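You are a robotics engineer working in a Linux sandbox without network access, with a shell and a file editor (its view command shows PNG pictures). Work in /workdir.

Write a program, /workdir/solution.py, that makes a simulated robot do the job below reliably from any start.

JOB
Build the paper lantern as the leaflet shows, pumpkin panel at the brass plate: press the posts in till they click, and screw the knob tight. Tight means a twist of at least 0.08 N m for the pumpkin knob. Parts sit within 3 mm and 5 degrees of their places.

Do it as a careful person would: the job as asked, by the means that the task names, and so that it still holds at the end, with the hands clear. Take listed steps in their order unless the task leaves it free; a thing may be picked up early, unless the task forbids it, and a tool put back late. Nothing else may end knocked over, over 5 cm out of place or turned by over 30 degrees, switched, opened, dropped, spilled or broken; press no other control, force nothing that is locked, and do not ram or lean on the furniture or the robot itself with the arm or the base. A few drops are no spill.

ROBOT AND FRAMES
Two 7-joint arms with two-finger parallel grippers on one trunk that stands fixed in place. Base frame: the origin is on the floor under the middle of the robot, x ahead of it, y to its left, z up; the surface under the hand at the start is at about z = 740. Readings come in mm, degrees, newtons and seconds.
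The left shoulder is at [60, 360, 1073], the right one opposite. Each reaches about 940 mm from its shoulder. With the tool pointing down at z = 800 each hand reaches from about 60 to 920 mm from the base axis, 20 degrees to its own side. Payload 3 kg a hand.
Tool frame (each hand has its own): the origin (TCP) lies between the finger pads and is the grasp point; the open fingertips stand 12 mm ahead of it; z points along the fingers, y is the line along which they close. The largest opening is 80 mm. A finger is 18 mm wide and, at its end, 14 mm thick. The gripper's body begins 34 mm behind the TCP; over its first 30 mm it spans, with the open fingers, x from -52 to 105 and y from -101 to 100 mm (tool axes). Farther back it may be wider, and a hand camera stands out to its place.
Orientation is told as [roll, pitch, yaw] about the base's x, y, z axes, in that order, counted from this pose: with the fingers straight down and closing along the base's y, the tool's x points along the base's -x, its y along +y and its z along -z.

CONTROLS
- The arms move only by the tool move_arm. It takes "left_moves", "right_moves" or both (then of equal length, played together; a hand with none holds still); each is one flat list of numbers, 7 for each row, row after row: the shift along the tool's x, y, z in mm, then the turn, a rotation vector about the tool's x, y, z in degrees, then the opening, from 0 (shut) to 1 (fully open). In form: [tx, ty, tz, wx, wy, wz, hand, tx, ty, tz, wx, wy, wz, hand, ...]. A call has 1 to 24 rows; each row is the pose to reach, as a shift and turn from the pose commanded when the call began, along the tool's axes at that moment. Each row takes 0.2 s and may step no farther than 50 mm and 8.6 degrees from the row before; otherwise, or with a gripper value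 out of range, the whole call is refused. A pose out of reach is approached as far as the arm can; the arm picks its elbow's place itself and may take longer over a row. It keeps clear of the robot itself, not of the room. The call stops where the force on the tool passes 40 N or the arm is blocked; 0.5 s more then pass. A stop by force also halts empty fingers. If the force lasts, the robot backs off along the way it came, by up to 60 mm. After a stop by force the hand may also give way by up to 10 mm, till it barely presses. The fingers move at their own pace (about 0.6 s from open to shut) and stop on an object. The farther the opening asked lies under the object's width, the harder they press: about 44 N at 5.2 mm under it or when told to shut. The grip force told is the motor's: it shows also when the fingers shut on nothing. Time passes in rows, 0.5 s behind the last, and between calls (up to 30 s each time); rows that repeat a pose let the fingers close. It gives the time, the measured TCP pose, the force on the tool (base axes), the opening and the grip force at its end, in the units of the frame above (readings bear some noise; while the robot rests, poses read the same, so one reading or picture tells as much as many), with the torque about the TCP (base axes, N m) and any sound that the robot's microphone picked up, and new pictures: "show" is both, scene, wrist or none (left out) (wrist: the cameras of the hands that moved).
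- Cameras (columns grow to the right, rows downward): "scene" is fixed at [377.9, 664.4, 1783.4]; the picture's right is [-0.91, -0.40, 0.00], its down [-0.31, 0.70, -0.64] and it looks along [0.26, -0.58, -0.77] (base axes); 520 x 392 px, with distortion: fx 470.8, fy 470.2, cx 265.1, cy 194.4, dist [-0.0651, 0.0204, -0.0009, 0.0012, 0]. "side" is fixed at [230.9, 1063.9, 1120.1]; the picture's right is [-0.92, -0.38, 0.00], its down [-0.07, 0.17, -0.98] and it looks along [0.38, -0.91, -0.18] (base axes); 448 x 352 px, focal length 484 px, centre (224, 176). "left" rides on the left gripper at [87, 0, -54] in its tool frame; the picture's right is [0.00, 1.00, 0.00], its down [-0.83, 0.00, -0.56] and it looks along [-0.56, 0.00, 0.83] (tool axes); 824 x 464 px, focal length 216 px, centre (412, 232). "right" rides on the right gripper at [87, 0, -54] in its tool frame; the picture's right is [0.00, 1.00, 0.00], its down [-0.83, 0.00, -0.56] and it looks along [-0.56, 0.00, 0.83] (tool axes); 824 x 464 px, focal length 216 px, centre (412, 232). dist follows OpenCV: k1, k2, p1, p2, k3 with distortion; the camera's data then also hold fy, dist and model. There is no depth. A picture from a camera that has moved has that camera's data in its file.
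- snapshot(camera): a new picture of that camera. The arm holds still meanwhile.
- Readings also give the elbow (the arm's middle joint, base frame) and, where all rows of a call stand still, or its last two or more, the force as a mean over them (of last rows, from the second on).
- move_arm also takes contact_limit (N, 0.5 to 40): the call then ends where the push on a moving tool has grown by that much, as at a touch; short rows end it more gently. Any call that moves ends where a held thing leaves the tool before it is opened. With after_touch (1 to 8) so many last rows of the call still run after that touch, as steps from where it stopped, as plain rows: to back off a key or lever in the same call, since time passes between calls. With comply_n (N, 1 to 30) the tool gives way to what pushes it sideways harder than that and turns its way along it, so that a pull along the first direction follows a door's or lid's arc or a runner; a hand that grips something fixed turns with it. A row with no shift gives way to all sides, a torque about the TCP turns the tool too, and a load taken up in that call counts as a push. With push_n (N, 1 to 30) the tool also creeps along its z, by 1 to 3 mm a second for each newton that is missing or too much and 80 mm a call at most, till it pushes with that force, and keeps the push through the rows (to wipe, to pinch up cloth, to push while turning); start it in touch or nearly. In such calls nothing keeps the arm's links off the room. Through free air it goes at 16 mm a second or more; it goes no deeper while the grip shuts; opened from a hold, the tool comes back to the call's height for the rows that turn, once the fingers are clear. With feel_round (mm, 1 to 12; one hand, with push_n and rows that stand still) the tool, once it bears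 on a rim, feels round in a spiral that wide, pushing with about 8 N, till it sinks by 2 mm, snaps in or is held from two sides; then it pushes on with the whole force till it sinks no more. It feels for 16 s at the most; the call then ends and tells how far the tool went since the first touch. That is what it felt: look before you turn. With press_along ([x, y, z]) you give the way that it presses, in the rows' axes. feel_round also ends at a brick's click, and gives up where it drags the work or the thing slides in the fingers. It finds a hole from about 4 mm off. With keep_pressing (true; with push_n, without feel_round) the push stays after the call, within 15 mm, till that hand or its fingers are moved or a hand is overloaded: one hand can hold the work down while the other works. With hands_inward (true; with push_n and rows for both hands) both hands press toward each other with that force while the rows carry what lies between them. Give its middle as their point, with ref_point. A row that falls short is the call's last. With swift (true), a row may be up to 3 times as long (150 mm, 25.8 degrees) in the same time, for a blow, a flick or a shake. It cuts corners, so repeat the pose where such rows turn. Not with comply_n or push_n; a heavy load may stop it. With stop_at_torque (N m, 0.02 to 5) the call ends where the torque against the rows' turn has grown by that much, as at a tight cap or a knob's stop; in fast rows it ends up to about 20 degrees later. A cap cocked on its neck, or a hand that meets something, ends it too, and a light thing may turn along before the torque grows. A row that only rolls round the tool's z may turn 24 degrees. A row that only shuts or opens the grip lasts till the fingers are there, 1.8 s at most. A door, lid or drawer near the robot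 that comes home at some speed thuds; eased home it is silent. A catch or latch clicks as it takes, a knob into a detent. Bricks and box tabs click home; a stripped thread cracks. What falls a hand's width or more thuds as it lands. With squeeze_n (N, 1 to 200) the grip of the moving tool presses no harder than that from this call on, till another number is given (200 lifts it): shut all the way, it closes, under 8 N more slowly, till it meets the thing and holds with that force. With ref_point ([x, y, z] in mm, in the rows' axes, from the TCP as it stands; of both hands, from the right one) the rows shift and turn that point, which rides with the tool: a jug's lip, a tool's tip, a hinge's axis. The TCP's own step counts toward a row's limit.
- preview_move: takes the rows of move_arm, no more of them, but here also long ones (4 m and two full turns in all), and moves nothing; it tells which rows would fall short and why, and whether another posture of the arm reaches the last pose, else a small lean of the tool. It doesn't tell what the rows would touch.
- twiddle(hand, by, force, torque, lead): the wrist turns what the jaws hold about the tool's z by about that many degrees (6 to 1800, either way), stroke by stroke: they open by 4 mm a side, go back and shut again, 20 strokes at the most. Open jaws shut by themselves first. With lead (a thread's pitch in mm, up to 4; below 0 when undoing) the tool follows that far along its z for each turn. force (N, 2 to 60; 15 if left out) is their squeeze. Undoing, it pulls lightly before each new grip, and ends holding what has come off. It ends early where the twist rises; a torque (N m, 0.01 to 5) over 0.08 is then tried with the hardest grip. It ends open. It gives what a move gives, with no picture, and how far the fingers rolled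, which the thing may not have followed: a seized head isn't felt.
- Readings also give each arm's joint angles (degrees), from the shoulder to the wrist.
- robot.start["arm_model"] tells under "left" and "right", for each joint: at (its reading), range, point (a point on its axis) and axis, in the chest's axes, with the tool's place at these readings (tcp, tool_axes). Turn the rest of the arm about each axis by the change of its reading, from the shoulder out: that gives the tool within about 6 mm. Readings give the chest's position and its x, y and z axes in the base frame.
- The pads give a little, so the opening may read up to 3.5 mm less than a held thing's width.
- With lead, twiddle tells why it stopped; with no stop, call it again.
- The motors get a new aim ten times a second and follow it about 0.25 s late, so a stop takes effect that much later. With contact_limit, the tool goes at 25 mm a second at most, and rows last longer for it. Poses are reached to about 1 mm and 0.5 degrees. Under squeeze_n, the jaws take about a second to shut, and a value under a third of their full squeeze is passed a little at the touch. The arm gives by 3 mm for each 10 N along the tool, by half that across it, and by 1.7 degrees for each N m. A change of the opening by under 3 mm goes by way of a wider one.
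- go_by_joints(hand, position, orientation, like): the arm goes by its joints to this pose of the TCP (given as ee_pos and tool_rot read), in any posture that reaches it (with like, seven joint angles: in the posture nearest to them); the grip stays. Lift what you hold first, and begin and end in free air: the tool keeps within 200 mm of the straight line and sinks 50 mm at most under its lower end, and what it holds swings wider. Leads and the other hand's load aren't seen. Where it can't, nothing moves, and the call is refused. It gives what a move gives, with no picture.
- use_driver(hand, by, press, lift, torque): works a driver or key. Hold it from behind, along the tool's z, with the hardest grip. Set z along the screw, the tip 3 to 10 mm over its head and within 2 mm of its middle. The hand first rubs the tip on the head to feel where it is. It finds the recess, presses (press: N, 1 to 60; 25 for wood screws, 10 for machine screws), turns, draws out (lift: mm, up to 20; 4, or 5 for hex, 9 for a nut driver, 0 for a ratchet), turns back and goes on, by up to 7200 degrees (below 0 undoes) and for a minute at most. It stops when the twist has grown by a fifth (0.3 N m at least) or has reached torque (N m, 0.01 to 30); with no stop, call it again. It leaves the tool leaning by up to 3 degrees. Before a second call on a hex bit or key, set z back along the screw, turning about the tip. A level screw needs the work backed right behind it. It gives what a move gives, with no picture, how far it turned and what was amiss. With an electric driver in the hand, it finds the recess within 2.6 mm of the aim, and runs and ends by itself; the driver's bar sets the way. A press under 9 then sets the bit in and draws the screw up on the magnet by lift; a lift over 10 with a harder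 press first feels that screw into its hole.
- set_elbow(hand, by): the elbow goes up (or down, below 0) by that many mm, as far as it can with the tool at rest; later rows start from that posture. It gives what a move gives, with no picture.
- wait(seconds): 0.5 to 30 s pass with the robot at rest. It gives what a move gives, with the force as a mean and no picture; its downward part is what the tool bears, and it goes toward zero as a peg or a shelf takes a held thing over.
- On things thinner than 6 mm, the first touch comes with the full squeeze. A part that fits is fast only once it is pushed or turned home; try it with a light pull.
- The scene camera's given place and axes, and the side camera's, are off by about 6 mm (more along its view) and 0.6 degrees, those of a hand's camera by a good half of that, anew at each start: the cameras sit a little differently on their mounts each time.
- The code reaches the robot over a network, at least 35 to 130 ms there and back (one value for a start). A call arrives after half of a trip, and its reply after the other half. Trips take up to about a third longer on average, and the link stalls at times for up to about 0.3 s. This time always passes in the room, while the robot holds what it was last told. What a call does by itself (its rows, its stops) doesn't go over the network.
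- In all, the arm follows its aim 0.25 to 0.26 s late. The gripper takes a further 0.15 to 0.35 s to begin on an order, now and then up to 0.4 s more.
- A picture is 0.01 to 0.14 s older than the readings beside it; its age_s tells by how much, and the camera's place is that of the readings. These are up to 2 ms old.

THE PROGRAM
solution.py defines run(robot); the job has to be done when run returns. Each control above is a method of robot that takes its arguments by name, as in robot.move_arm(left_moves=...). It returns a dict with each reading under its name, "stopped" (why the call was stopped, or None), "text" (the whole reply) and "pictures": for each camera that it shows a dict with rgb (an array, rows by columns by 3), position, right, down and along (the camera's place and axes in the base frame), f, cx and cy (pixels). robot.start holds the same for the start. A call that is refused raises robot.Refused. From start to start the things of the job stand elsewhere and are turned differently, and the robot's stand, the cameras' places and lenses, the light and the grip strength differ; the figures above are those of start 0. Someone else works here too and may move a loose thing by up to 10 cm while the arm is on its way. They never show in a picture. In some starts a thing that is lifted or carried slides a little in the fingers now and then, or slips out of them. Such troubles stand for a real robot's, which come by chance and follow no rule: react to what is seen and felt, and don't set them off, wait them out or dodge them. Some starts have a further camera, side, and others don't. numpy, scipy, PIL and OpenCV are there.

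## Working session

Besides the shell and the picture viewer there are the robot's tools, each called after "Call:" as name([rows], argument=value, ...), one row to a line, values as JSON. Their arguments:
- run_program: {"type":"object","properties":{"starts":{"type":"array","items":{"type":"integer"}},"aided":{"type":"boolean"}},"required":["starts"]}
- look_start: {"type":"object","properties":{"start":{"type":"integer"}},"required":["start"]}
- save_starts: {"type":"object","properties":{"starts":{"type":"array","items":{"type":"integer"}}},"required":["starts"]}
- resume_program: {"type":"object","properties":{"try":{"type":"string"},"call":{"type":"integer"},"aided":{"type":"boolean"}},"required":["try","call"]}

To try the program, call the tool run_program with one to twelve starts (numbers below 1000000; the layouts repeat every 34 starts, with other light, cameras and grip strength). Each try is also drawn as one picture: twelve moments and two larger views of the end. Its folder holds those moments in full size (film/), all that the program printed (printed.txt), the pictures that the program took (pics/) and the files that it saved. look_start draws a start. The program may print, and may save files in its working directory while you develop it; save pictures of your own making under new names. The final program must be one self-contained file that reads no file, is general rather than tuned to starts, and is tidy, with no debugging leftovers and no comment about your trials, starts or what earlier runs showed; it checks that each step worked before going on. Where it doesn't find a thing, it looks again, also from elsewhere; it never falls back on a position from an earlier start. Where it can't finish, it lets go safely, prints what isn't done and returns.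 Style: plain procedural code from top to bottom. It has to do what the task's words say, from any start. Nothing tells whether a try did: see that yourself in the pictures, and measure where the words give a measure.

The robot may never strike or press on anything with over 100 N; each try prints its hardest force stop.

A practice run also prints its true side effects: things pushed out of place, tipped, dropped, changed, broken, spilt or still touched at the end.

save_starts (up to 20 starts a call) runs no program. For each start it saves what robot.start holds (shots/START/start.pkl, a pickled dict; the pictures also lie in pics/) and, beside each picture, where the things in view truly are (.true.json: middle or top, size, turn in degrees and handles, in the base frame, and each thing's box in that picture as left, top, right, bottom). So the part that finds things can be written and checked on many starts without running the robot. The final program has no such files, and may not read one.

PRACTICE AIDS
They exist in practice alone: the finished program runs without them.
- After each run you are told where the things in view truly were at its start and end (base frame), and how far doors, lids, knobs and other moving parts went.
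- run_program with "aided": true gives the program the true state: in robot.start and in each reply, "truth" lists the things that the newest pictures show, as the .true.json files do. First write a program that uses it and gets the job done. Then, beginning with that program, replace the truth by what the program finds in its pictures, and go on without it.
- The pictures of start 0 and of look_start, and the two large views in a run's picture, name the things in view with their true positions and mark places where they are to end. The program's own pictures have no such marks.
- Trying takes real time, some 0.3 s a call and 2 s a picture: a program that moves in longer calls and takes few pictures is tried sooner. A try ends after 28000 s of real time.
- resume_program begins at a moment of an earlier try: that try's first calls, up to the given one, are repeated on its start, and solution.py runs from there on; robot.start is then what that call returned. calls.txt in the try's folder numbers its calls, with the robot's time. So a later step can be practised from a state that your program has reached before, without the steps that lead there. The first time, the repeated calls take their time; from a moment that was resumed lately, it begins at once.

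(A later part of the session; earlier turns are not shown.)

Call:
run_program(starts=[5059,5060,5061,5062,5063,5064,5065,5066,5067,5068,5069,5070])

```text
start 5059: the program ran to its end; ended at 245 s after 146 calls; force stops 0; side effects: none; picture: runs/033_start5059/film.png
truly, at the start (base frame, mm): battery tea light middle [591.0, 54.0, 761.0], turned 13.0 degrees; pumpkin lantern panel middle [845.0, 165.0, 800.0], turned -90.0 degrees; bat lantern panel middle [845.0, -305.0, 800.0], turned -90.0 degrees; leaf lantern panel middle [845.0, 295.0, 800.0], turned -90.0 degrees; acorn lantern panel middle [845.0, -175.0, 800.0], turned -90.0 degrees; lantern roof middle [724.0, -365.0, 771.0], turned 124.0 degrees; corner post middle [690.0, 335.0, 812.0], turned -90.0 degrees; corner post middle [690.0, 273.0, 812.0], turned -90.0 degrees; corner post middle [690.0, 211.0, 812.0], turned -90.0 degrees; corner post middle [690.0, 149.0, 812.0], turned -90.0 degrees; pumpkin knob middle [722.0, -242.0, 760.0], turned 2.0 degrees; lantern project board middle [760.0, -5.0, 754.0], turned -90.0 degrees
truly, at the end (base frame, mm): battery tea light middle [591.0, 54.0, 761.0], turned 13.0 degrees; pumpkin lantern panel middle [845.0, 165.0, 800.0], turned -90.0 degrees; bat lantern panel middle [845.0, -305.0, 800.0], turned -90.0 degrees; leaf lantern panel middle [845.0, 295.0, 800.0], turned -90.0 degrees; acorn lantern panel middle [845.0, -175.0, 800.0], turned -90.0 degrees; lantern roof middle [724.0, -365.0, 771.0], turned 124.0 degrees; corner post middle [690.0, 335.0, 812.0], turned -90.0 degrees; corner post middle [690.0, 273.0, 812.0], turned -90.0 degrees; corner post middle [690.0, 211.0, 812.0], turned -90.0 degrees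; corner post middle [648.0, 118.0, 755.0], turned -116.0 degrees; pumpkin knob middle [722.0, -242.0, 760.0], turned 2.0 degrees
The post 1 has slipped out of the fingers.
Stopped: no hand can take the post 1 as it lies. Not done: post 1, post 2, post 3, post 4, tea light, acorn panel, leaf panel, bat panel, pumpkin panel, roof, knob.

start 5060: the program ran to its end; ended at 667 s after 440 calls; force stops 0; side effects: none; picture: runs/033_start5060/film.png
truly, at the start (base frame, mm): battery tea light middle [593.0, 56.0, 762.0], turned -167.0 degrees; pumpkin lantern panel middle [845.0, 165.0, 800.0], turned -90.0 degrees; bat lantern panel middle [845.0, -305.0, 800.0], turned -90.0 degrees; leaf lantern panel middle [845.0, 295.0, 800.0], turned -90.0 degrees; acorn lantern panel middle [845.0, -175.0, 800.0], turned -90.0 degrees; lantern roof middle [699.0, -365.0, 771.0], turned 81.0 degrees; corner post middle [690.0, 335.0, 812.0], turned -90.0 degrees; corner post middle [690.0, 273.0, 812.0], turned -90.0 degrees; corner post middle [690.0, 211.0, 812.0], turned -90.0 degrees; corner post middle [690.0, 149.0, 812.0], turned -90.0 degrees; pumpkin knob middle [745.0, -102.0, 760.0], turned -56.0 degrees; lantern foot middle [790.0, -5.0, 757.0], turned -90.0 degrees; lantern project board middle [760.0, -5.0, 754.0], turned -90.0 degrees
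truly, at the end (base frame, mm): battery tea light middle [724.0, 11.0, 780.0], turned -174.0 degrees; pumpkin lantern panel middle [677.0, 15.0, 816.0], turned -95.0 degrees; bat lantern panel middle [719.0, -35.0, 816.0], turned -5.0 degrees; leaf lantern panel middle [771.0, 7.0, 816.0], turned 85.0 degrees; acorn lantern panel middle [728.0, 58.0, 816.0], turned 175.0 degrees; lantern roof middle [724.0, 12.0, 897.0], turned 84.0 degrees; corner post middle [681.0, 63.0, 816.0], turned -95.0 degrees; corner post middle [673.0, -31.0, 816.0], turned -95.0 degrees; corner post middle [775.0, 54.0, 816.0], turned -95.0 degrees; corner post middle [766.0, -40.0, 816.0], turned -95.0 degrees; pumpkin knob middle [724.0, 12.0, 928.0], turned 170.0 degrees
The tea light has slid in the fingers.
The pumpkin panel has slid in the fingers.
The knob holds a twist of 0.25 N m.
The lantern is built.

start 5061: the program ran to its end; ended at 663 s after 423 calls; force stops 0; side effects: none; picture: runs/033_start5061/film.png
truly, at the start (base frame, mm): battery tea light middle [553.0, -193.0, 763.0], turned -15.0 degrees; pumpkin lantern panel middle [795.0, 115.0, 800.0], turned -90.0 degrees; bat lantern panel middle [795.0, -355.0, 800.0], turned -90.0 degrees; leaf lantern panel middle [795.0, 245.0, 800.0], turned -90.0 degrees; acorn lantern panel middle [795.0, -225.0, 800.0], turned -90.0 degrees; lantern roof middle [619.0, -336.0, 771.0], turned -84.0 degrees; corner post middle [640.0, 285.0, 812.0], turned -90.0 degrees; corner post middle [640.0, 223.0, 812.0], turned -90.0 degrees; corner post middle [640.0, 161.0, 812.0], turned -90.0 degrees; corner post middle [640.0, 99.0, 812.0], turned -90.0 degrees; pumpkin knob middle [745.0, -221.0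, 760.0], turned 143.0 degrees; lantern project board middle [710.0, -55.0, 754.0], turned -90.0 degrees; lantern foot middle [740.0, -55.0, 757.0], turned -90.0 degrees; lantern leaflet middle [977.0, -48.0, 873.0], turned -91.0 degrees
truly, at the end (base frame, mm): battery tea light middle [709.0, -24.0, 780.0], turned -22.0 degrees; pumpkin lantern panel middle [662.0, -19.0, 816.0], turned -98.0 degrees; bat lantern panel middle [702.0, -72.0, 816.0], turned -8.0 degrees; leaf lantern panel middle [755.0, -32.0, 816.0], turned 82.0 degrees; acorn lantern panel middle [715.0, 22.0, 816.0], turned 172.0 degrees; lantern roof middle [708.0, -25.0, 897.0], turned -99.0 degrees; corner post middle [669.0, 28.0, 816.0], turned -98.0 degrees; corner post middle [655.0, -65.0, 816.0], turned -98.0 degrees; corner post middle [762.0, 15.0, 816.0], turned -98.0 degrees; corner post middle [748.0, -78.0, 816.0], turned -98.0 degrees; pumpkin knob middle [708.0, -25.0, 928.0], turned -70.0 degrees
The leaf panel has slid in the fingers.
The knob holds a twist of 0.22 N m.
The lantern is built.

start 5062: the program ran to its end; ended at 658 s after 425 calls; force stops 0; side effects: none; picture: runs/033_start5062/film.png
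truly, at the start (base frame, mm): battery tea light middle [563.0, -39.0, 764.0], turned 38.0 degrees; pumpkin lantern panel middle [795.0, 165.0, 800.0], turned -90.0 degrees; bat lantern panel middle [795.0, -305.0, 800.0], turned -90.0 degrees; leaf lantern panel middle [795.0, 295.0, 800.0], turned -90.0 degrees; acorn lantern panel middle [795.0, -175.0, 800.0], turned -90.0 degrees; lantern roof middle [633.0, -320.0, 771.0], turned 15.0 degrees; corner post middle [640.0, 335.0, 812.0], turned -90.0 degrees; corner post middle [640.0, 273.0, 812.0], turned -90.0 degrees; corner post middle [640.0, 211.0, 812.0], turned -90.0 degrees; corner post middle [640.0, 149.0, 812.0], turned -90.0 degrees; pumpkin knob middle [667.0, -106.0, 760.0], turned 142.0 degrees; lantern foot middle [740.0, -5.0, 757.0], turned -90.0 degrees; lantern project board middle [710.0, -5.0, 754.0], turned -90.0 degrees
truly, at the end (base frame, mm): battery tea light middle [724.0, 16.0, 780.0], turned 36.0 degrees; pumpkin lantern panel middle [677.0, 17.0, 816.0], turned -91.0 degrees; bat lantern panel middle [723.0, -30.0, 816.0], turned -2.0 degrees; leaf lantern panel middle [771.0, 15.0, 816.0], turned 89.0 degrees; acorn lantern panel middle [726.0, 63.0, 816.0], turned 178.0 degrees; lantern roof middle [724.0, 16.0, 897.0], turned -3.0 degrees; corner post middle [679.0, 64.0, 816.0], turned -92.0 degrees; corner post middle [676.0, -30.0, 816.0], turned -92.0 degrees; corner post middle [773.0, 61.0, 816.0], turned -92.0 degrees; corner post middle [770.0, -33.0, 816.0], turned 88.0 degrees; pumpkin knob middle [724.0, 16.0, 928.0], turned -107.0 degrees
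The knob holds a twist of 0.25 N m.
The lantern is built.

start 5063: the program ran to its end; ended at 807 s after 464 calls; force stops 0; side effects: none; picture: runs/033_start5063/film.png
truly, at the start (base frame, mm): battery tea light middle [736.0, -211.0, 764.0], turned 14.0 degrees; pumpkin lantern panel middle [845.0, 65.0, 800.0], turned -90.0 degrees; bat lantern panel middle [845.0, -405.0, 800.0], turned -90.0 degrees; leaf lantern panel middle [845.0, 195.0, 800.0], turned -90.0 degrees; acorn lantern panel middle [845.0, -275.0, 800.0], turned -90.0 degrees; lantern roof middle [685.0, -465.0, 771.0], turned 69.0 degrees; corner post middle [690.0, 235.0, 812.0], turned -90.0 degrees; corner post middle [690.0, 173.0, 812.0], turned -90.0 degrees; corner post middle [690.0, 111.0, 812.0], turned -90.0 degrees; corner post middle [690.0, 49.0, 812.0], turned -90.0 degrees; pumpkin knob middle [809.0, -246.0, 760.0], turned 162.0 degrees; lantern project board middle [760.0, -105.0, 754.0], turned -90.0 degrees
truly, at the end (base frame, mm): battery tea light middle [681.0, -63.0, 780.0], turned 45.0 degrees; pumpkin lantern panel middle [634.0, -62.0, 816.0], turned -91.0 degrees; bat lantern panel middle [681.0, -109.0, 816.0], turned -1.0 degrees; leaf lantern panel middle [728.0, -64.0, 816.0], turned 89.0 degrees; acorn lantern panel middle [682.0, -15.0, 816.0], turned 179.0 degrees; lantern roof middle [681.0, -63.0, 897.0], turned 87.0 degrees; corner post middle [635.0, -15.0, 816.0], turned -92.0 degrees; corner post middle [633.0, -109.0, 816.0], turned -91.0 degrees; corner post middle [729.0, -17.0, 816.0], turned -91.0 degrees; corner post middle [727.0, -111.0, 816.0], turned 89.0 degrees; pumpkin knob middle [681.0, -63.0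, 928.0], turned -46.0 degrees
The tea light has slipped out of the fingers.
The acorn panel has slid in the fingers.
The knob holds a twist of 0.35 N m.
The lantern is built.

start 5064: the program ran to its end; ended at 699 s after 432 calls; force stops 0; side effects: none; picture: runs/033_start5064/film.png
truly, at the start (base frame, mm): battery tea light middle [581.0, -176.0, 764.0], turned 61.0 degrees; pumpkin lantern panel middle [795.0, 165.0, 800.0], turned -90.0 degrees; bat lantern panel middle [795.0, -305.0, 800.0], turned -90.0 degrees; leaf lantern panel middle [795.0, 295.0, 800.0], turned -90.0 degrees; acorn lantern panel middle [795.0, -175.0, 800.0], turned -90.0 degrees; lantern roof middle [690.0, -371.0, 771.0], turned 3.0 degrees; corner post middle [640.0, 335.0, 812.0], turned -90.0 degrees; corner post middle [640.0, 273.0, 812.0], turned -90.0 degrees; corner post middle [640.0, 211.0, 812.0], turned -90.0 degrees; corner post middle [640.0, 149.0, 812.0], turned -90.0 degrees; pumpkin knob middle [734.0, -202.0, 760.0], turned 0.0 degrees; lantern project board middle [710.0, -5.0, 754.0], turned -90.0 degrees; lantern foot middle [740.0, -5.0, 757.0], turned -90.0 degrees; lantern leaflet middle [1007.0, 100.0, 873.0], turned -86.0 degrees
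truly, at the end (base frame, mm): battery tea light middle [721.0, 6.0, 780.0], turned 61.0 degrees; pumpkin lantern panel middle [674.0, 5.0, 816.0], turned -90.0 degrees; bat lantern panel middle [721.0, -42.0, 816.0], turned 0.0 degrees; leaf lantern panel middle [768.0, 5.0, 816.0], turned 90.0 degrees; acorn lantern panel middle [722.0, 53.0, 816.0], turned -180.0 degrees; lantern roof middle [721.0, 5.0, 897.0], turned -1.0 degrees; corner post middle [674.0, 52.0, 816.0], turned -90.0 degrees; corner post middle [675.0, -42.0, 816.0], turned -90.0 degrees; corner post middle [768.0, 52.0, 816.0], turned -90.0 degrees; corner post middle [769.0, -42.0, 816.0], turned -90.0 degrees; pumpkin knob middle [721.0, 5.0, 928.0], turned 154.0 degrees
The knob holds a twist of 0.19 N m.
The lantern is built.

start 5065: the program ran to its end; ended at 673 s after 425 calls; force stops 0; side effects: none; picture: runs/033_start5065/film.png
truly, at the start (base frame, mm): battery tea light middle [689.0, -264.0, 764.0], turned 179.0 degrees; pumpkin lantern panel middle [795.0, 65.0, 800.0], turned -90.0 degrees; bat lantern panel middle [795.0, -405.0, 800.0], turned -90.0 degrees; leaf lantern panel middle [795.0, 195.0, 800.0], turned -90.0 degrees; acorn lantern panel middle [795.0, -275.0, 800.0], turned -90.0 degrees; lantern roof middle [577.0, -325.0, 771.0], turned -176.0 degrees; corner post middle [640.0, 235.0, 812.0], turned -90.0 degrees; corner post middle [640.0, 173.0, 812.0], turned -90.0 degrees; corner post middle [640.0, 111.0, 812.0], turned -90.0 degrees; corner post middle [640.0, 49.0, 812.0], turned -90.0 degrees; pumpkin knob middle [739.0, -291.0, 760.0], turned -166.0 degrees; lantern project board middle [710.0, -105.0, 754.0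], turned -90.0 degrees; lantern foot middle [740.0, -105.0, 757.0], turned -90.0 degrees
truly, at the end (base frame, mm): battery tea light middle [682.0, -63.0, 780.0], turned 180.0 degrees; pumpkin lantern panel middle [634.0, -62.0, 816.0], turned -89.0 degrees; bat lantern panel middle [682.0, -110.0, 816.0], turned 0.0 degrees; leaf lantern panel middle [728.0, -62.0, 816.0], turned 91.0 degrees; acorn lantern panel middle [681.0, -16.0, 816.0], turned -180.0 degrees; lantern roof middle [681.0, -62.0, 897.0], turned 179.0 degrees; corner post middle [634.0, -16.0, 816.0], turned -90.0 degrees; corner post middle [635.0, -110.0, 816.0], turned -89.0 degrees; corner post middle [728.0, -15.0, 816.0], turned -89.0 degrees; corner post middle [729.0, -109.0, 816.0], turned 90.0 degrees; pumpkin knob middle [681.0, -62.0, 928.0], turned -13.0 degrees
The knob holds a twist of 0.30 N m.
The lantern is built.

start 5066: the program ran to its end; ended at 736 s after 459 calls; force stops 0; side effects: none; picture: runs/033_start5066/film.png
truly, at the start (base frame, mm): battery tea light middle [578.0, 15.0, 759.0], turned 50.0 degrees; pumpkin lantern panel middle [845.0, 165.0, 800.0], turned -90.0 degrees; bat lantern panel middle [845.0, -305.0, 800.0], turned -90.0 degrees; leaf lantern panel middle [845.0, 295.0, 800.0], turned -90.0 degrees; acorn lantern panel middle [845.0, -175.0, 800.0], turned -90.0 degrees; lantern roof middle [734.0, -306.0, 771.0], turned 150.0 degrees; corner post middle [690.0, 335.0, 812.0], turned -90.0 degrees; corner post middle [690.0, 273.0, 812.0], turned -90.0 degrees; corner post middle [690.0, 211.0, 812.0], turned -90.0 degrees; corner post middle [690.0, 149.0, 812.0], turned -90.0 degrees; pumpkin knob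 middle [710.0, -111.0, 760.0], turned -132.0 degrees; lantern project board middle [760.0, -5.0, 754.0], turned -90.0 degrees; lantern foot middle [790.0, -5.0, 757.0], turned -90.0 degrees
truly, at the end (base frame, mm): battery tea light middle [722.0, 18.0, 780.0], turned 46.0 degrees; pumpkin lantern panel middle [676.0, 21.0, 816.0], turned -94.0 degrees; bat lantern panel middle [719.0, -29.0, 816.0], turned -4.0 degrees; leaf lantern panel middle [769.0, 15.0, 816.0], turned 86.0 degrees; acorn lantern panel middle [725.0, 65.0, 816.0], turned 176.0 degrees; lantern roof middle [722.0, 18.0, 897.0], turned 174.0 degrees; corner post middle [679.0, 68.0, 816.0], turned -94.0 degrees; corner post middle [672.0, -25.0, 816.0], turned -94.0 degrees; corner post middle [772.0, 62.0, 816.0], turned -94.0 degrees; corner post middle [766.0, -32.0, 816.0], turned -94.0 degrees; pumpkin knob middle [722.0, 18.0, 928.0], turned -41.0 degrees
The post 3 has slid in the fingers.
The knob has slipped out of the fingers.
The knob holds a twist of 0.21 N m.
The lantern is built.

start 5067: the program ran to its end; ended at 689 s after 439 calls; force stops 1, the hardest at 40 N; side effects: none; picture: runs/033_start5067/film.png
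truly, at the start (base frame, mm): battery tea light middle [638.0, -48.0, 764.0], turned -21.0 degrees; pumpkin lantern panel middle [795.0, 215.0, 800.0], turned -90.0 degrees; bat lantern panel middle [795.0, -255.0, 800.0], turned -90.0 degrees; leaf lantern panel middle [795.0, 345.0, 800.0], turned -90.0 degrees; acorn lantern panel middle [795.0, -125.0, 800.0], turned -90.0 degrees; lantern roof middle [645.0, -333.0, 771.0], turned -8.0 degrees; corner post middle [640.0, 385.0, 812.0], turned -90.0 degrees; corner post middle [640.0, 323.0, 812.0], turned -90.0 degrees; corner post middle [640.0, 261.0, 812.0], turned -90.0 degrees; corner post middle [640.0, 199.0, 812.0], turned -90.0 degrees; pumpkin knob middle [664.0, -152.0, 760.0], turned 140.0 degrees; lantern project board middle [710.0, 45.0, 754.0], turned -90.0 degrees; lantern foot middle [740.0, 45.0, 757.0], turned -90.0 degrees
truly, at the end (base frame, mm): battery tea light middle [687.0, 76.0, 780.0], turned -83.0 degrees; pumpkin lantern panel middle [640.0, 78.0, 816.0], turned -92.0 degrees; bat lantern panel middle [686.0, 29.0, 816.0], turned -2.0 degrees; leaf lantern panel middle [734.0, 75.0, 816.0], turned 89.0 degrees; acorn lantern panel middle [689.0, 124.0, 816.0], turned 179.0 degrees; lantern roof middle [688.0, 77.0, 897.0], turned -3.0 degrees; corner post middle [642.0, 125.0, 816.0], turned -91.0 degrees; corner post middle [639.0, 31.0, 816.0], turned -92.0 degrees; corner post middle [736.0, 122.0, 816.0], turned -92.0 degrees; corner post middle [733.0, 28.0, 816.0], turned -92.0 degrees; pumpkin knob middle [688.0, 77.0, 928.0], turned -61.0 degrees
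The post 2 has missed its seat.
The post 3 has missed its seat.
The knob holds a twist of 0.23 N m.
The lantern is built.

start 5068: the program ran to its end; ended at 717 s after 459 calls; force stops 0; side effects: none; picture: runs/033_start5068/film.png
truly, at the start (base frame, mm): battery tea light middle [691.0, -411.0, 763.0], turned 38.0 degrees; pumpkin lantern panel middle [795.0, 165.0, 800.0], turned -90.0 degrees; bat lantern panel middle [795.0, -305.0, 800.0], turned -90.0 degrees; leaf lantern panel middle [795.0, 295.0, 800.0], turned -90.0 degrees; acorn lantern panel middle [795.0, -175.0, 800.0], turned -90.0 degrees; lantern roof middle [645.0, -295.0, 771.0], turned -90.0 degrees; corner post middle [640.0, 335.0, 812.0], turned -90.0 degrees; corner post middle [640.0, 273.0, 812.0], turned -90.0 degrees; corner post middle [640.0, 211.0, 812.0], turned -90.0 degrees; corner post middle [640.0, 149.0, 812.0], turned -90.0 degrees; pumpkin knob middle [668.0, -192.0, 760.0], turned 120.0 degrees; lantern project board middle [710.0, -5.0, 754.0], turned -90.0 degrees; lantern foot middle [740.0, -5.0, 757.0], turned -90.0 degrees
truly, at the end (base frame, mm): battery tea light middle [719.0, 7.0, 780.0], turned -40.0 degrees; pumpkin lantern panel middle [673.0, 5.0, 816.0], turned -89.0 degrees; bat lantern panel middle [720.0, -41.0, 816.0], turned 1.0 degrees; leaf lantern panel middle [766.0, 7.0, 816.0], turned 92.0 degrees; acorn lantern panel middle [718.0, 54.0, 816.0], turned -179.0 degrees; lantern roof middle [719.0, 6.0, 897.0], turned -90.0 degrees; corner post middle [671.0, 52.0, 816.0], turned -89.0 degrees; corner post middle [673.0, -42.0, 816.0], turned -89.0 degrees; corner post middle [765.0, 54.0, 816.0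], turned -89.0 degrees; corner post middle [767.0, -40.0, 816.0], turned -89.0 degrees; pumpkin knob middle [719.0, 6.0, 928.0], turned -82.0 degrees
The knob holds a twist of 0.26 N m.
The lantern is built.

start 5069: the program ran to its end; ended at 693 s after 451 calls; force stops 0; side effects: none; picture: runs/033_start5069/film.png
truly, at the start (base frame, mm): battery tea light middle [572.0, -99.0, 764.0], turned 91.0 degrees; pumpkin lantern panel middle [795.0, 65.0, 800.0], turned -90.0 degrees; bat lantern panel middle [795.0, -405.0, 800.0], turned -90.0 degrees; leaf lantern panel middle [795.0, 195.0, 800.0], turned -90.0 degrees; acorn lantern panel middle [795.0, -275.0, 800.0], turned -90.0 degrees; lantern roof middle [686.0, -497.0, 771.0], turned 155.0 degrees; corner post middle [640.0, 235.0, 812.0], turned -90.0 degrees; corner post middle [640.0, 173.0, 812.0], turned -90.0 degrees; corner post middle [640.0, 111.0, 812.0], turned -90.0 degrees; corner post middle [640.0, 49.0, 812.0], turned -90.0 degrees; pumpkin knob middle [674.0, -293.0, 760.0], turned -80.0 degrees; lantern project board middle [710.0, -105.0, 754.0], turned -90.0 degrees; lantern foot middle [740.0, -105.0, 757.0], turned -90.0 degrees
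truly, at the end (base frame, mm): battery tea light middle [683.0, -56.0, 780.0], turned 75.0 degrees; pumpkin lantern panel middle [636.0, -56.0, 816.0], turned -92.0 degrees; bat lantern panel middle [681.0, -103.0, 816.0], turned -2.0 degrees; leaf lantern panel middle [729.0, -58.0, 816.0], turned 88.0 degrees; acorn lantern panel middle [684.0, -10.0, 816.0], turned 178.0 degrees; lantern roof middle [682.0, -57.0, 897.0], turned 177.0 degrees; corner post middle [637.0, -8.0, 816.0], turned -92.0 degrees; corner post middle [633.0, -102.0, 816.0], turned -92.0 degrees; corner post middle [731.0, -12.0, 816.0], turned -92.0 degrees; corner post middle [727.0, -106.0, 816.0], turned -92.0 degrees; pumpkin knob middle [682.0, -57.0, 928.0], turned 72.0 degrees
The tea light has missed its seat.
The knob holds a twist of 0.27 N m.
The lantern is built.

start 5070: the program ran to its end; ended at 699 s after 424 calls; force stops 0; side effects: none; picture: runs/033_start5070/film.png
truly, at the start (base frame, mm): battery tea light middle [852.0, -327.0, 764.0], turned -69.0 degrees; pumpkin lantern panel middle [795.0, 165.0, 800.0], turned -90.0 degrees; bat lantern panel middle [795.0, -305.0, 800.0], turned -90.0 degrees; leaf lantern panel middle [795.0, 295.0, 800.0], turned -90.0 degrees; acorn lantern panel middle [795.0, -175.0, 800.0], turned -90.0 degrees; lantern roof middle [683.0, -347.0, 771.0], turned -128.0 degrees; corner post middle [640.0, 335.0, 812.0], turned -90.0 degrees; corner post middle [640.0, 273.0, 812.0], turned -90.0 degrees; corner post middle [640.0, 211.0, 812.0], turned -90.0 degrees; corner post middle [640.0, 149.0, 812.0], turned -90.0 degrees; pumpkin knob middle [743.0, -168.0, 760.0], turned 70.0 degrees; lantern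 project board middle [710.0, -5.0, 754.0], turned -90.0 degrees; lantern foot middle [740.0, -5.0, 757.0], turned -90.0 degrees
truly, at the end (base frame, mm): battery tea light middle [719.0, 2.0, 780.0], turned 135.0 degrees; pumpkin lantern panel middle [672.0, 5.0, 816.0], turned -93.0 degrees; bat lantern panel middle [716.0, -45.0, 816.0], turned -3.0 degrees; leaf lantern panel middle [765.0, -1.0, 816.0], turned 87.0 degrees; acorn lantern panel middle [722.0, 49.0, 816.0], turned 177.0 degrees; lantern roof middle [719.0, 2.0, 897.0], turned -94.0 degrees; corner post middle [675.0, 52.0, 816.0], turned -93.0 degrees; corner post middle [669.0, -42.0, 816.0], turned -94.0 degrees; corner post middle [768.0, 47.0, 816.0], turned -93.0 degrees; corner post middle [763.0, -47.0, 816.0], turned -92.0 degrees; pumpkin knob middle [719.0, 2.0, 928.0], turned -132.0 degrees
The knob has slid in the fingers.
The knob holds a twist of 0.30 N m.
The lantern is built.
```

View /workdir/runs/033_start5059/film.png

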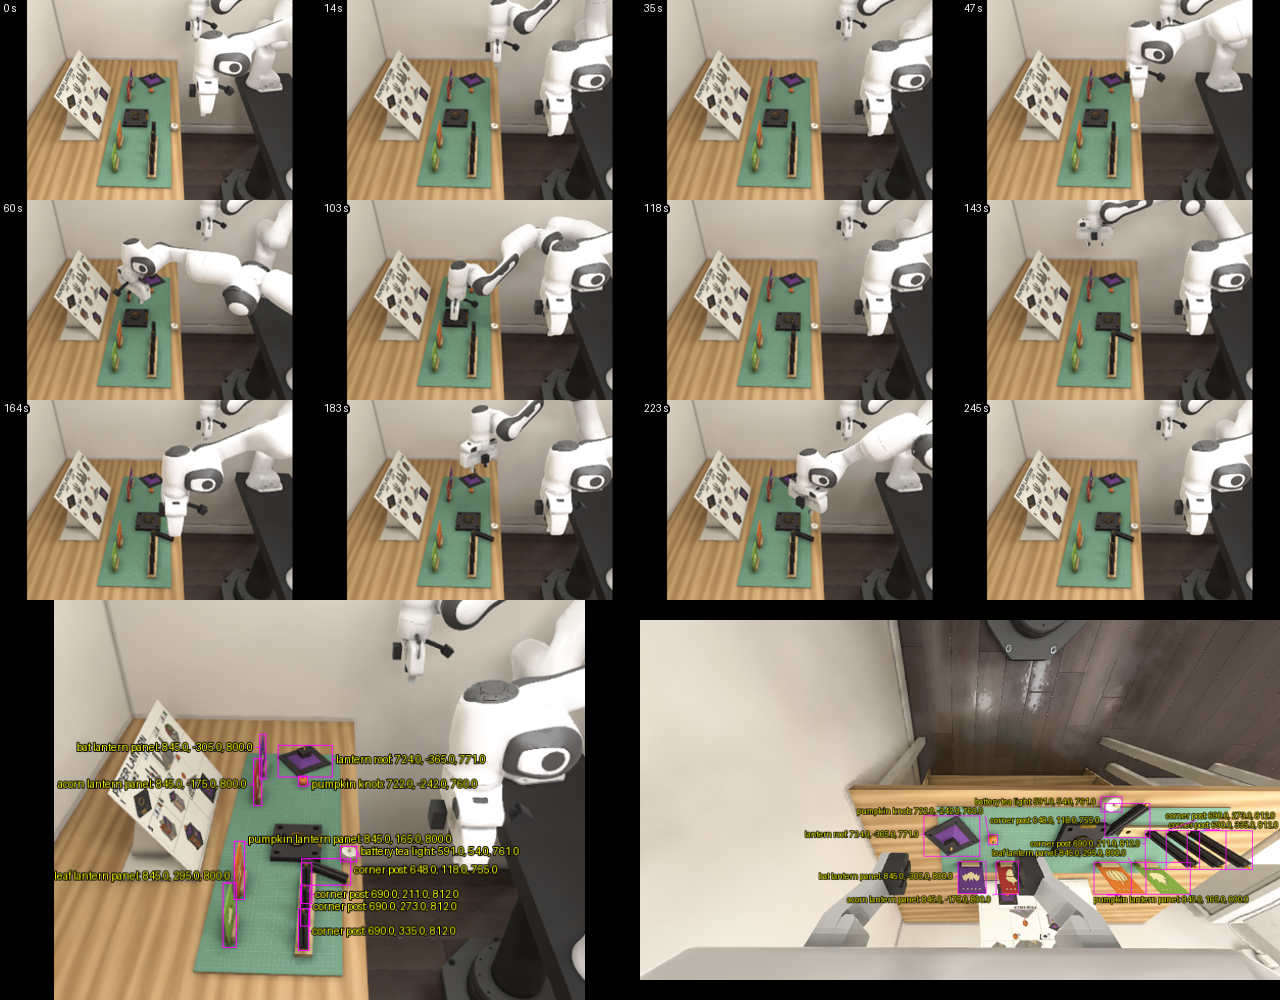

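```bash
cd /workdir; ls runs/033_start5059 runs/033_start5059/film; ls runs/033_start5059/pics | tail -8; sed -n 60,146p runs/033_start5059/calls.txt | cut -c1-160 | head -60; grep -n -i -E "force|stop" runs/033_start5067/calls.txt | cut -c1-220 | head -20
```

```text
runs/033_start5059:
calls.txt
film
film.png
pics
printed.txt
solution.py

runs/033_start5059/film:
00_0s.png
01_14s.png
02_35s.png
03_47s.png
04_60s.png
05_103s.png
06_118s.png
07_143s.png
08_164s.png
09_183s.png
10_223s.png
11_245s.png
158_left.json
158_left.png
161_left.json
161_left.png
164_left.json
164_left.png
167_left.json
167_left.png
60 104.8 s snapshot
61 107.3 s move_arm
62 110.8 s move_arm
63 112.8 s move_arm
64 114.3 s move_arm
65 114.4 s snapshot
66 117.9 s move_arm
67 118.7 s move_arm
68 120.9 s move_arm
69 121.7 s move_arm
70 121.8 s snapshot
71 123.1 s move_arm
72 123.2 s snapshot
73 126.0 s move_arm
74 126.1 s snapshot
75 128.2 s move_arm
76 129.8 s move_arm
77 132.5 s move_arm
78 134.5 s move_arm
79 138.6 s move_arm
80 140.2 s move_arm
81 143.3 s move_arm
82 144.1 s move_arm
83 144.2 s snapshot
84 147.4 s move_arm
85 148.2 s move_arm
86 148.3 s snapshot
87 149.9 s move_arm
88 150.7 s move_arm
89 150.8 s snapshot
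90 153.4 s move_arm
91 155.0 s move_arm
92 156.1 s go_by_joints
93 159.5 s move_arm
94 160.3 s move_arm
95 160.4 s snapshot
96 163.6 s move_arm
97 164.4 s move_arm
98 164.5 s snapshot
99 166.1 s move_arm
100 166.9 s move_arm
101 167.0 s snapshot
102 172.4 s move_arm
103 173.2 s move_arm
104 175.8 s move_arm
105 176.6 s move_arm
106 176.7 s snapshot
107 179.7 s move_arm
108 180.5 s move_arm
109 180.6 s snapshot
110 182.6 s move_arm
111 183.4 s move_arm
112 183.5 s snapshot
113 188.1 s move_arm
114 189.5 s move_arm
115 190.3 s move_arm
116 190.4 s snapshot
117 192.2 s move_arm
118 193.0 s move_arm
119 195.8 s move_arm
```

View /workdir/runs/033_start5059/pics/161_left.png

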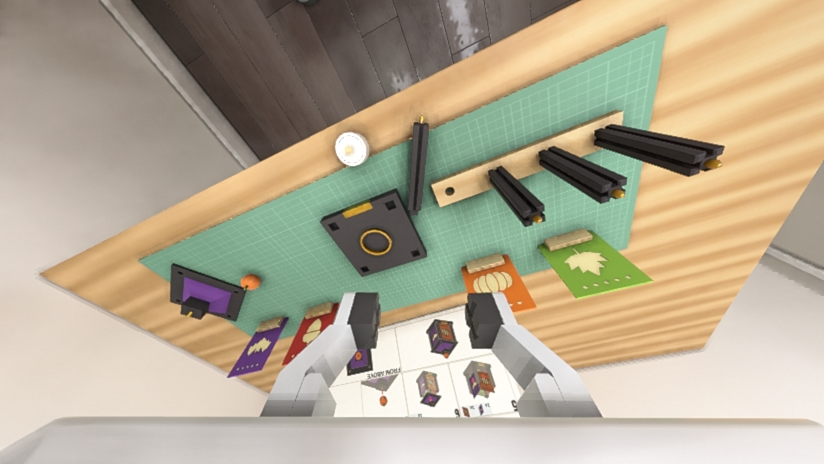

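```bash
cd /workdir; cat mk.sh; ./mk.sh; wc -l solution.py
```

```text
#!/bin/bash
cd /workdir; cat src/[a-z]_*.py dev/wrap.py $1 > solution.py; python -c "import solution" && wc -l solution.py
1462 solution.py
1462 solution.py
```

Call:
run_program(starts=[5059,5067], aided=true)

```text
start 5059: the program ran to its end; ended at 692 s after 422 calls; force stops 0; side effects: none; picture: runs/034_start5059/film.png
truly, at the start (base frame, mm): battery tea light middle [591.0, 54.0, 761.0], turned 13.0 degrees; pumpkin lantern panel middle [845.0, 165.0, 800.0], turned -90.0 degrees; bat lantern panel middle [845.0, -305.0, 800.0], turned -90.0 degrees; leaf lantern panel middle [845.0, 295.0, 800.0], turned -90.0 degrees; acorn lantern panel middle [845.0, -175.0, 800.0], turned -90.0 degrees; lantern roof middle [724.0, -365.0, 771.0], turned 124.0 degrees; corner post middle [690.0, 335.0, 812.0], turned -90.0 degrees; corner post middle [690.0, 273.0, 812.0], turned -90.0 degrees; corner post middle [690.0, 211.0, 812.0], turned -90.0 degrees; corner post middle [690.0, 149.0, 812.0], turned -90.0 degrees; pumpkin knob middle [722.0, -242.0, 760.0], turned 2.0 degrees; lantern project board middle [760.0, -5.0, 754.0], turned -90.0 degrees
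truly, at the end (base frame, mm): battery tea light middle [727.0, 20.0, 780.0], turned 8.0 degrees; pumpkin lantern panel middle [679.0, 20.0, 816.0], turned -91.0 degrees; bat lantern panel middle [726.0, -27.0, 816.0], turned -1.0 degrees; leaf lantern panel middle [774.0, 19.0, 816.0], turned 89.0 degrees; acorn lantern panel middle [727.0, 66.0, 816.0], turned 179.0 degrees; lantern roof middle [727.0, 19.0, 897.0], turned 88.0 degrees; corner post middle [680.0, 67.0, 816.0], turned -91.0 degrees; corner post middle [679.0, -27.0, 816.0], turned -91.0 degrees; corner post middle [774.0, 66.0, 816.0], turned -91.0 degrees; corner post middle [773.0, -28.0, 816.0], turned -91.0 degrees; pumpkin knob middle [727.0, 19.0, 928.0], turned 160.0 degrees
The tea light has slid in the fingers.
The knob holds a twist of 0.19 N m.
The lantern is built.
c173 p49 SLID tea light
real 1513 cpu 54 calls 422

start 5067: the program ran to its end; ended at 689 s after 429 calls; force stops 0; side effects: none; picture: runs/034_start5067/film.png
truly, at the start (base frame, mm): battery tea light middle [638.0, -48.0, 764.0], turned -21.0 degrees; pumpkin lantern panel middle [795.0, 215.0, 800.0], turned -90.0 degrees; bat lantern panel middle [795.0, -255.0, 800.0], turned -90.0 degrees; leaf lantern panel middle [795.0, 345.0, 800.0], turned -90.0 degrees; acorn lantern panel middle [795.0, -125.0, 800.0], turned -90.0 degrees; lantern roof middle [645.0, -333.0, 771.0], turned -8.0 degrees; corner post middle [640.0, 385.0, 812.0], turned -90.0 degrees; corner post middle [640.0, 323.0, 812.0], turned -90.0 degrees; corner post middle [640.0, 261.0, 812.0], turned -90.0 degrees; corner post middle [640.0, 199.0, 812.0], turned -90.0 degrees; pumpkin knob middle [664.0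, -152.0, 760.0], turned 140.0 degrees; lantern project board middle [710.0, 45.0, 754.0], turned -90.0 degrees; lantern foot middle [740.0, 45.0, 757.0], turned -90.0 degrees
truly, at the end (base frame, mm): battery tea light middle [690.0, 68.0, 780.0], turned -86.0 degrees; pumpkin lantern panel middle [644.0, 72.0, 816.0], turned -95.0 degrees; bat lantern panel middle [687.0, 21.0, 816.0], turned -5.0 degrees; leaf lantern panel middle [737.0, 64.0, 816.0], turned 85.0 degrees; acorn lantern panel middle [695.0, 115.0, 816.0], turned 175.0 degrees; lantern roof middle [690.0, 68.0, 897.0], turned -7.0 degrees; corner post middle [648.0, 120.0, 816.0], turned -95.0 degrees; corner post middle [639.0, 26.0, 816.0], turned -95.0 degrees; corner post middle [741.0, 111.0, 816.0], turned -95.0 degrees; corner post middle [733.0, 17.0, 816.0], turned -95.0 degrees; pumpkin knob middle [690.0, 68.0, 928.0], turned -65.0 degrees
The post 3 has missed its seat.
The knob holds a twist of 0.20 N m.
The lantern is built.
c129 p36 MISS post 3
real 1479 cpu 50 calls 429
```

```bash
cd /workdir; python dev/final.py; md5sum solution.py dev/final_c.py; cat dev/off.py | head -60; cat dev/drop.py | head -60; cat dev/fallen.py | head -70
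```

```text
/workdir/solution.py 1382 lines
4f1404d7d4e39d2db20a99fe56ba42a0  solution.py
4f1404d7d4e39d2db20a99fe56ba42a0  dev/final_c.py
import os;os.environ['OMP_NUM_THREADS']=os.environ['OPENBLAS_NUM_THREADS']='1'
import sys,pickle,numpy as np,cv2
sys.path[:0]=['/workdir','/workdir/dev']
from mont import mont
from PIL import Image
np.set_printoptions(precision=2,suppress=True,linewidth=200)
for f in ('a_geometry','b_kit','c_vision','d_motion','e_finding','f_planning','g_job'): exec(open(f'/workdir/src/{f}.py').read())
DOWN=np.diag([-1.,1,-1,1])
def tool_of(r,h):
    M=np.eye(4); M[:3,:3]=Rotation.from_euler('xyz',r[h+'_tool_rot'],degrees=True).as_matrix(); M=M@DOWN; M[:3,3]=r[h+'_ee_pos']; return M
def L(n,h):
    p=pickle.load(open(f'/workdir/runs/{n}.pkl','rb')); r=p['reading']
    v=make_view(h,p,tool_of(r,h),r[h+'_width']); v['truth']=p['truth']; return v
def fmt(M): return f"{M[:3,3].round(2)} rot {turn_of(M).round(2)}"
def overlay(v,shape,others=[],sc=4,pad=15,gamma=.7,whole=False,label=None):
    o=outlines(v,shape,others)
    uv=np.vstack([project(v,x[1]) for x in o]) if o else np.array([[0,0],[820,460.]])
    x0,y0=np.maximum(uv.min(0)-pad,0).astype(int);x1,y1=(uv.max(0)+pad).astype(int)
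    if whole: x0,y0,x1,y1=0,0,824,464
    if sc>10: sc=min(8,sc/max(x1-x0,y1-y0))
    im=cv2.resize((255*(np.clip(v['rgb'][y0:y1,x0:x1],0,255)/255.)**gamma).astype(np.uint8),None,fx=sc,fy=sc,interpolation=cv2.INTER_CUBIC)
    for p,P,n,*_ in o:
        px=project(v,P); off,c=edges_near(v,p['colour'],px,n,1.5)
        for (u,w),a,b in zip(px,off,c): cv2.circle(im,(int((u-x0+.5)*sc),int((w-y0+.5)*sc)),1,(0,255,255) if abs(a)<.6 and b>8 else (255,0,0),-1)
    if label: cv2.putText(im,str(label),(5,20),0,0.6,(255,0,255),2)
    return im
def show(ims,cols,f='/tmp/a.png'): Image.fromarray(mont(ims,cols)).save(f)
def fitdims(items,x0,free,reaches=(3,2,1.5,1.5),cal=None):
    """items(x)-> list of (view,shape_world,others); finite-difference on the outline points"""
    from scipy.optimize import least_squares
    x=dict(x0)
    for reach in reaches:
        marks=[]
        for k,(v,shape,others) in enumerate(items(x)):
            for p,P,n,*_ in outlines(v,shape,others):
                px=project(v,P); off,c=edges_near(v,p['colour'],px,n,reach); ok=c>12
                idx=[i for i,q in enumerate(shape) if q is p][0]
                # express P as blend of two vertices
                V=p['points']; order=cv2.convexHull(project(v,V).astype(np.float32),returnPoints=False)[:,0]
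                A=V[order];B=np.roll(A,-1,0); d=B-A
                t=np.clip(((P[:,None]-A)*d).sum(2)/((d*d).sum(1)+1e-9),0,1); e=np.linalg.norm(A+t[...,None]*d-P[:,None],axis=2); j=e.argmin(1)
                marks.append((k,idx,order[j][ok],np.roll(order,-1)[j][ok],t[np.arange(len(j)),j][ok][:,None],n[ok],(px+n*off[:,None])[ok]))
        def res(val):
            y=dict(x);y.update(zip(free,val)); it=items(y); o=[]
            for k,idx,a,b,t,n,q in marks:
                V=it[k][1][idx]['points']; o.append(((project(it[k][0],V[a]*(1-t)+V[b]*t)-q)*n).sum(1))
            o.append([(y[k]-x0[k])*0.03 for k in free])
            return np.concatenate(o)
        r=least_squares(res,[x[k] for k in free],loss='cauchy',f_scale=reach*.25,diff_step=None,x_scale=1,max_nfev=8); x.update(zip(free,r.x))
    items(x)
    print('n',len(r.fun),'med',np.median(abs(r.fun)).round(3),'inl',(abs(r.fun)<.6).mean().round(2),{k:round(float(x[k]),2) for k in free})
    return x
import json
def SV(i,h):
    s=pickle.load(open(f'/workdir/shots/{i}/start.pkl','rb'))
    v=make_view(h,s['pictures'][h],tool_of(s,h),80)
    v['truth']=json.load(open(f'/workdir/shots/{i}/pics/000_{h}.true.json'))['things']
    return v
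def u8(v): return np.clip(v['rgb'],0,255).astype(np.uint8)
def maskpic(v):

_rng = np.random.default_rng()
_drop = {"armed": None}
_play = play
def play(hand, poses, **options):
    if _drop["armed"] and len(poses) > 4:
        k = int(_rng.integers(min(4, len(poses) - 2), len(poses))); k = min(k, 18); name = _drop["armed"]; _drop["armed"] = None
        part = poses[:k + 5]
        steps = [inverse(aims[hand]) @ p for p in part]
        rows = [float(v) for i, s in enumerate(steps) for v in (*s[:3, 3], *turn_of(s), 0 if i < k else (things[name]["width"] + 10) / 80)]
        command("move_arm", **{hand + "_moves": rows}); take_aim(hand)
        set_opening(hand, things[name]["width"] + 10)
        note("DROPPED", name, k, len(poses), tool_pose(hand))
        return False
    return _play(hand, poses, **options)
def evidence(view, colour, others):
    """A map of the picture: 1 where the colour shows unaccounted for, 0 where other pieces stand, else -1."""
    votes = np.where(view["masks"][colour], 1, -1).astype(np.float32)
    camera = camera_of(view)
    rays = np.dstack([(np.indices(votes.shape).T.swapaxes(0, 1)[..., ::-1] - view["centre"]) / view["f"], np.ones(votes.shape)]) @ camera[:3, :3].T
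    ground = camera[:3, 3] + rays * (TABLE_Z - camera[2, 3]) / np.minimum(rays[..., 2:], -1e-3)
    votes[(abs(ground - things["mat"]["pose"][:3, 3])[..., :2] > TABLE_SPAN).any(axis=2)] = 0
    for p in others + view["fingers"]:
        if carried(inverse(camera), p["points"])[:, 2].min() > 10:
            outline = cv2.convexHull(project(view, p["points"]).round().astype(np.int32))
            cover = cv2.dilate(cv2.fillConvexPoly(np.zeros(votes.shape, np.uint8), outline, 1), np.ones((5, 5))) > 0
            votes[cover] = 0 if p["colour"] in (colour, None) else votes[cover].clip(min=0)
    return cv2.GaussianBlur(votes, (0, 0), 1.0)


def votes_for(points, views, colour, others):
    """How far the views speak for a piece of this colour being at each point, from -1 to 1."""
    key, total = "evidence " + colour, 0.0
    for view in views:
        if key not in view:
            view[key] = evidence(view, colour, others)
        total = total + map_coordinates(view[key], np.moveaxis(project(view, points), -1, 0)[::-1], order=1)
    return total / len(views)


def settle(views, shape, others, places, turns, scatter):
    """Scatters the poses less and less, keeping those that cover the shape's colours best and have
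    its x the most level. Returns the score and the pose of the best."""
    chance = np.random.default_rng(0)
    frame = np.array([v for v in itertools.product(np.linspace(-1, 1, 5), repeat=3) if sum(np.abs(v) == 1) > 1])
    marks = [p["points"].min(axis=0) + np.ptp(p["points"], axis=0) * (0.5 + 0.45 * frame) for p in shape]
    for scale in np.geomspace(scatter, 0.5, 16):
        picks = chance.integers(len(places), size=3000)
        places = places[picks] + chance.normal(0, scale / 2, (3000, 3))
        turns = turns[picks] * Rotation.from_rotvec(chance.normal(0, scale, (3000, 3)), degrees=True)
        axes = turns.as_matrix().swapaxes(1, 2)
        scores = 0
        for p, points, weight in zip(shape, marks, (1.0, 0.3)):
            scores += weight * votes_for(places[:, None] + points @ axes, views, p["colour"], others).mean(axis=1)
        best = np.argsort(-scores)[:150]
        places, turns = places[best], turns[best]
    return scores.max(), pose(places[0], turns[0].as_rotvec(degrees=True))


def rough_pose(name, views):
    thing = things[name]
    others, middle = scenery(name, "stands"), pose((0, 0, thing["shape"][0]["points"][:, 2].max() / 2))
    shape = placed(thing["shape"], inverse(middle))
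    grid = np.mgrid[-TABLE_SPAN[0]:TABLE_SPAN[0]:6, -TABLE_SPAN[1]:TABLE_SPAN[1]:6, 0:130:6].reshape(3, -1).T
    grid = carried(things["mat"]["pose"], grid)
    places = grid[np.argsort(-votes_for(grid, views, shape[0]["colour"], others))[:300]].repeat(10, axis=0)
    score, rough = settle(views, shape, others, places, Rotation.random(len(places), random_state=0), 15)
    out = []
    for flip in (0, 180):
        sc, w = settle(views, shape, others, rough[None, :3, 3], Rotation.from_matrix((rough @ pose(turn=(flip, 0, 0)))[None, :3, :3]), 6)
        w, share = refine(views, shape, scenery(name), w, (3, 3, 3, 3, 3, 10))
        es = np.mean([edge_share(v, placed(shape, w), scenery(name)) for v in views])
        out.append((sc + es, w @ inverse(middle), sc, share, es))
    note("  ", name, score, [o[2:] for o in out])
    return max(out, key=lambda o: o[0])[1]
```

```bash
cd /workdir; python - <<'E'
import json,glob,os,re
calls=[l.split() for l in open('runs/033_start5067/calls.txt') if l[0].isdigit()]
prev=0
out=[]
for c in calls[60:175]:
    t=float(c[1]); out.append(f"{c[0]}:{c[3][:4]}:{t-prev:.1f}"); prev=t
print(' '.join(out))
fs=sorted(glob.glob('runs/033_start5067/pics/*.json'))
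print(len(fs)); print(open(fs[30]).read()[:600])
E
grep -nE "MISS|stopped in" -B4 -A1 runs/034_start5067/log.txt | grep -v TRUE | cut -c1-200 | sed -n 1,40p
```

```text
61:snap:102.5 62:move:2.1 63:move:3.1 64:move:1.2 65:move:1.6 66:snap:0.1 67:move:4.3 68:move:1.6 69:move:2.0 70:move:0.8 71:snap:0.1 72:move:1.3 73:snap:0.1 74:move:2.8 75:snap:0.1 76:move:2.1 77:move:1.6 78:move:2.4 79:move:1.3 80:snap:0.1 81:move:1.1 82:snap:0.1 83:move:0.9 84:move:4.6 85:move:1.1 86:move:2.4 87:move:1.6 88:move:1.2 89:move:0.8 90:snap:0.1 91:move:1.7 92:move:0.8 93:snap:0.1 94:move:1.3 95:snap:0.1 96:move:2.9 97:snap:0.1 98:move:1.6 99:move:0.9 100:snap:0.1 101:move:1.3 102:snap:0.1 103:move:2.8 104:snap:0.2 105:move:2.0 106:move:1.6 107:move:2.2 108:move:1.2 109:snap:0.1 110:move:1.1 111:snap:0.1 112:move:0.9 113:move:3.4 114:snap:0.1 115:move:1.1 116:move:0.9 117:snap:0.1 118:move:1.1 119:snap:0.1 120:move:0.9 121:move:4.6 122:move:1.2 123:move:2.4 124:move:1.6 125:move:1.2 126:move:0.8 127:snap:0.1 128:move:2.0 129:move:0.8 130:snap:0.1 131:move:1.2 132:snap:0.1 133:move:2.9 134:snap:0.1 135:move:2.0 136:move:1.7 137:move:3.5 138:move:2.0 139:snap:0.1 140:move:1.1 141:snap:0.1 142:move:0.9 143:move:3.4 144:snap:0.2 145:move:1.3 146:move:0.8 147:snap:0.0 148:move:1.1 149:snap:0.1 150:move:1.0 151:move:4.9 152:move:2.1 153:move:1.6 154:move:1.2 155:move:0.8 156:snap:0.1 157:move:2.2 158:move:0.8 159:snap:0.1 160:move:1.3 161:snap:0.1 162:move:3.0 163:snap:0.1 164:move:2.0 165:move:1.6 166:move:2.7 167:move:1.2 168:snap:0.1 169:move:1.1 170:snap:0.1 171:move:0.9 172:move:4.6 173:move:1.2 174:move:2.5 175:move:1.6
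112
{"position": [553.9, 260.8, 950.7], "right": [0.0057, 1.0, 0.0], "down": [0.8282, -0.0047, 0.5604], "along": [0.5604, -0.0031, -0.8282], "f": 216.3, "cx": 412.0, "cy": 232.0, "age_s": 0.018}
139-199s c126 p35 measure foot <689.5 69.3 746.0|0.0 0.0 -0.3> 0.99 0.75
140-203s c128 p35 lowered post 3 10.29 <-1.1 -0.0 -10.3|-0.2 -0.1 0.0> [-0.3  0.3  1.1] [ 0.03 -0.02  0.01] 
142-203s c129 p36 held post 3 <0.1 -0.0 -0.0|0.0 -0.0 -0.0> 1.00
143:203s c129 p36 MISS post 3 10
--
348-664s c414 p100 measure foot <690.5 68.4 746.8|0.0 0.0 -0.6> 0.84 0.64
349-664s c414 p100 knob seen 0.42 <0.5 -0.1 1.0|0.0 0.0 -0.0>
350-668s c417 p100 pressed [-1.2 -1.4  5.5] 27.1
351:      >> stopped in row 14 (right hand): the torque grew by the amount asked; the commanded pose is now the measured one
352-671s c418 p100 stopped [-0.06  0.06 -0.03] [0.2 0.  2.4] <691.0 68.6 930.1|20.7 -178.8 -0.0>
```

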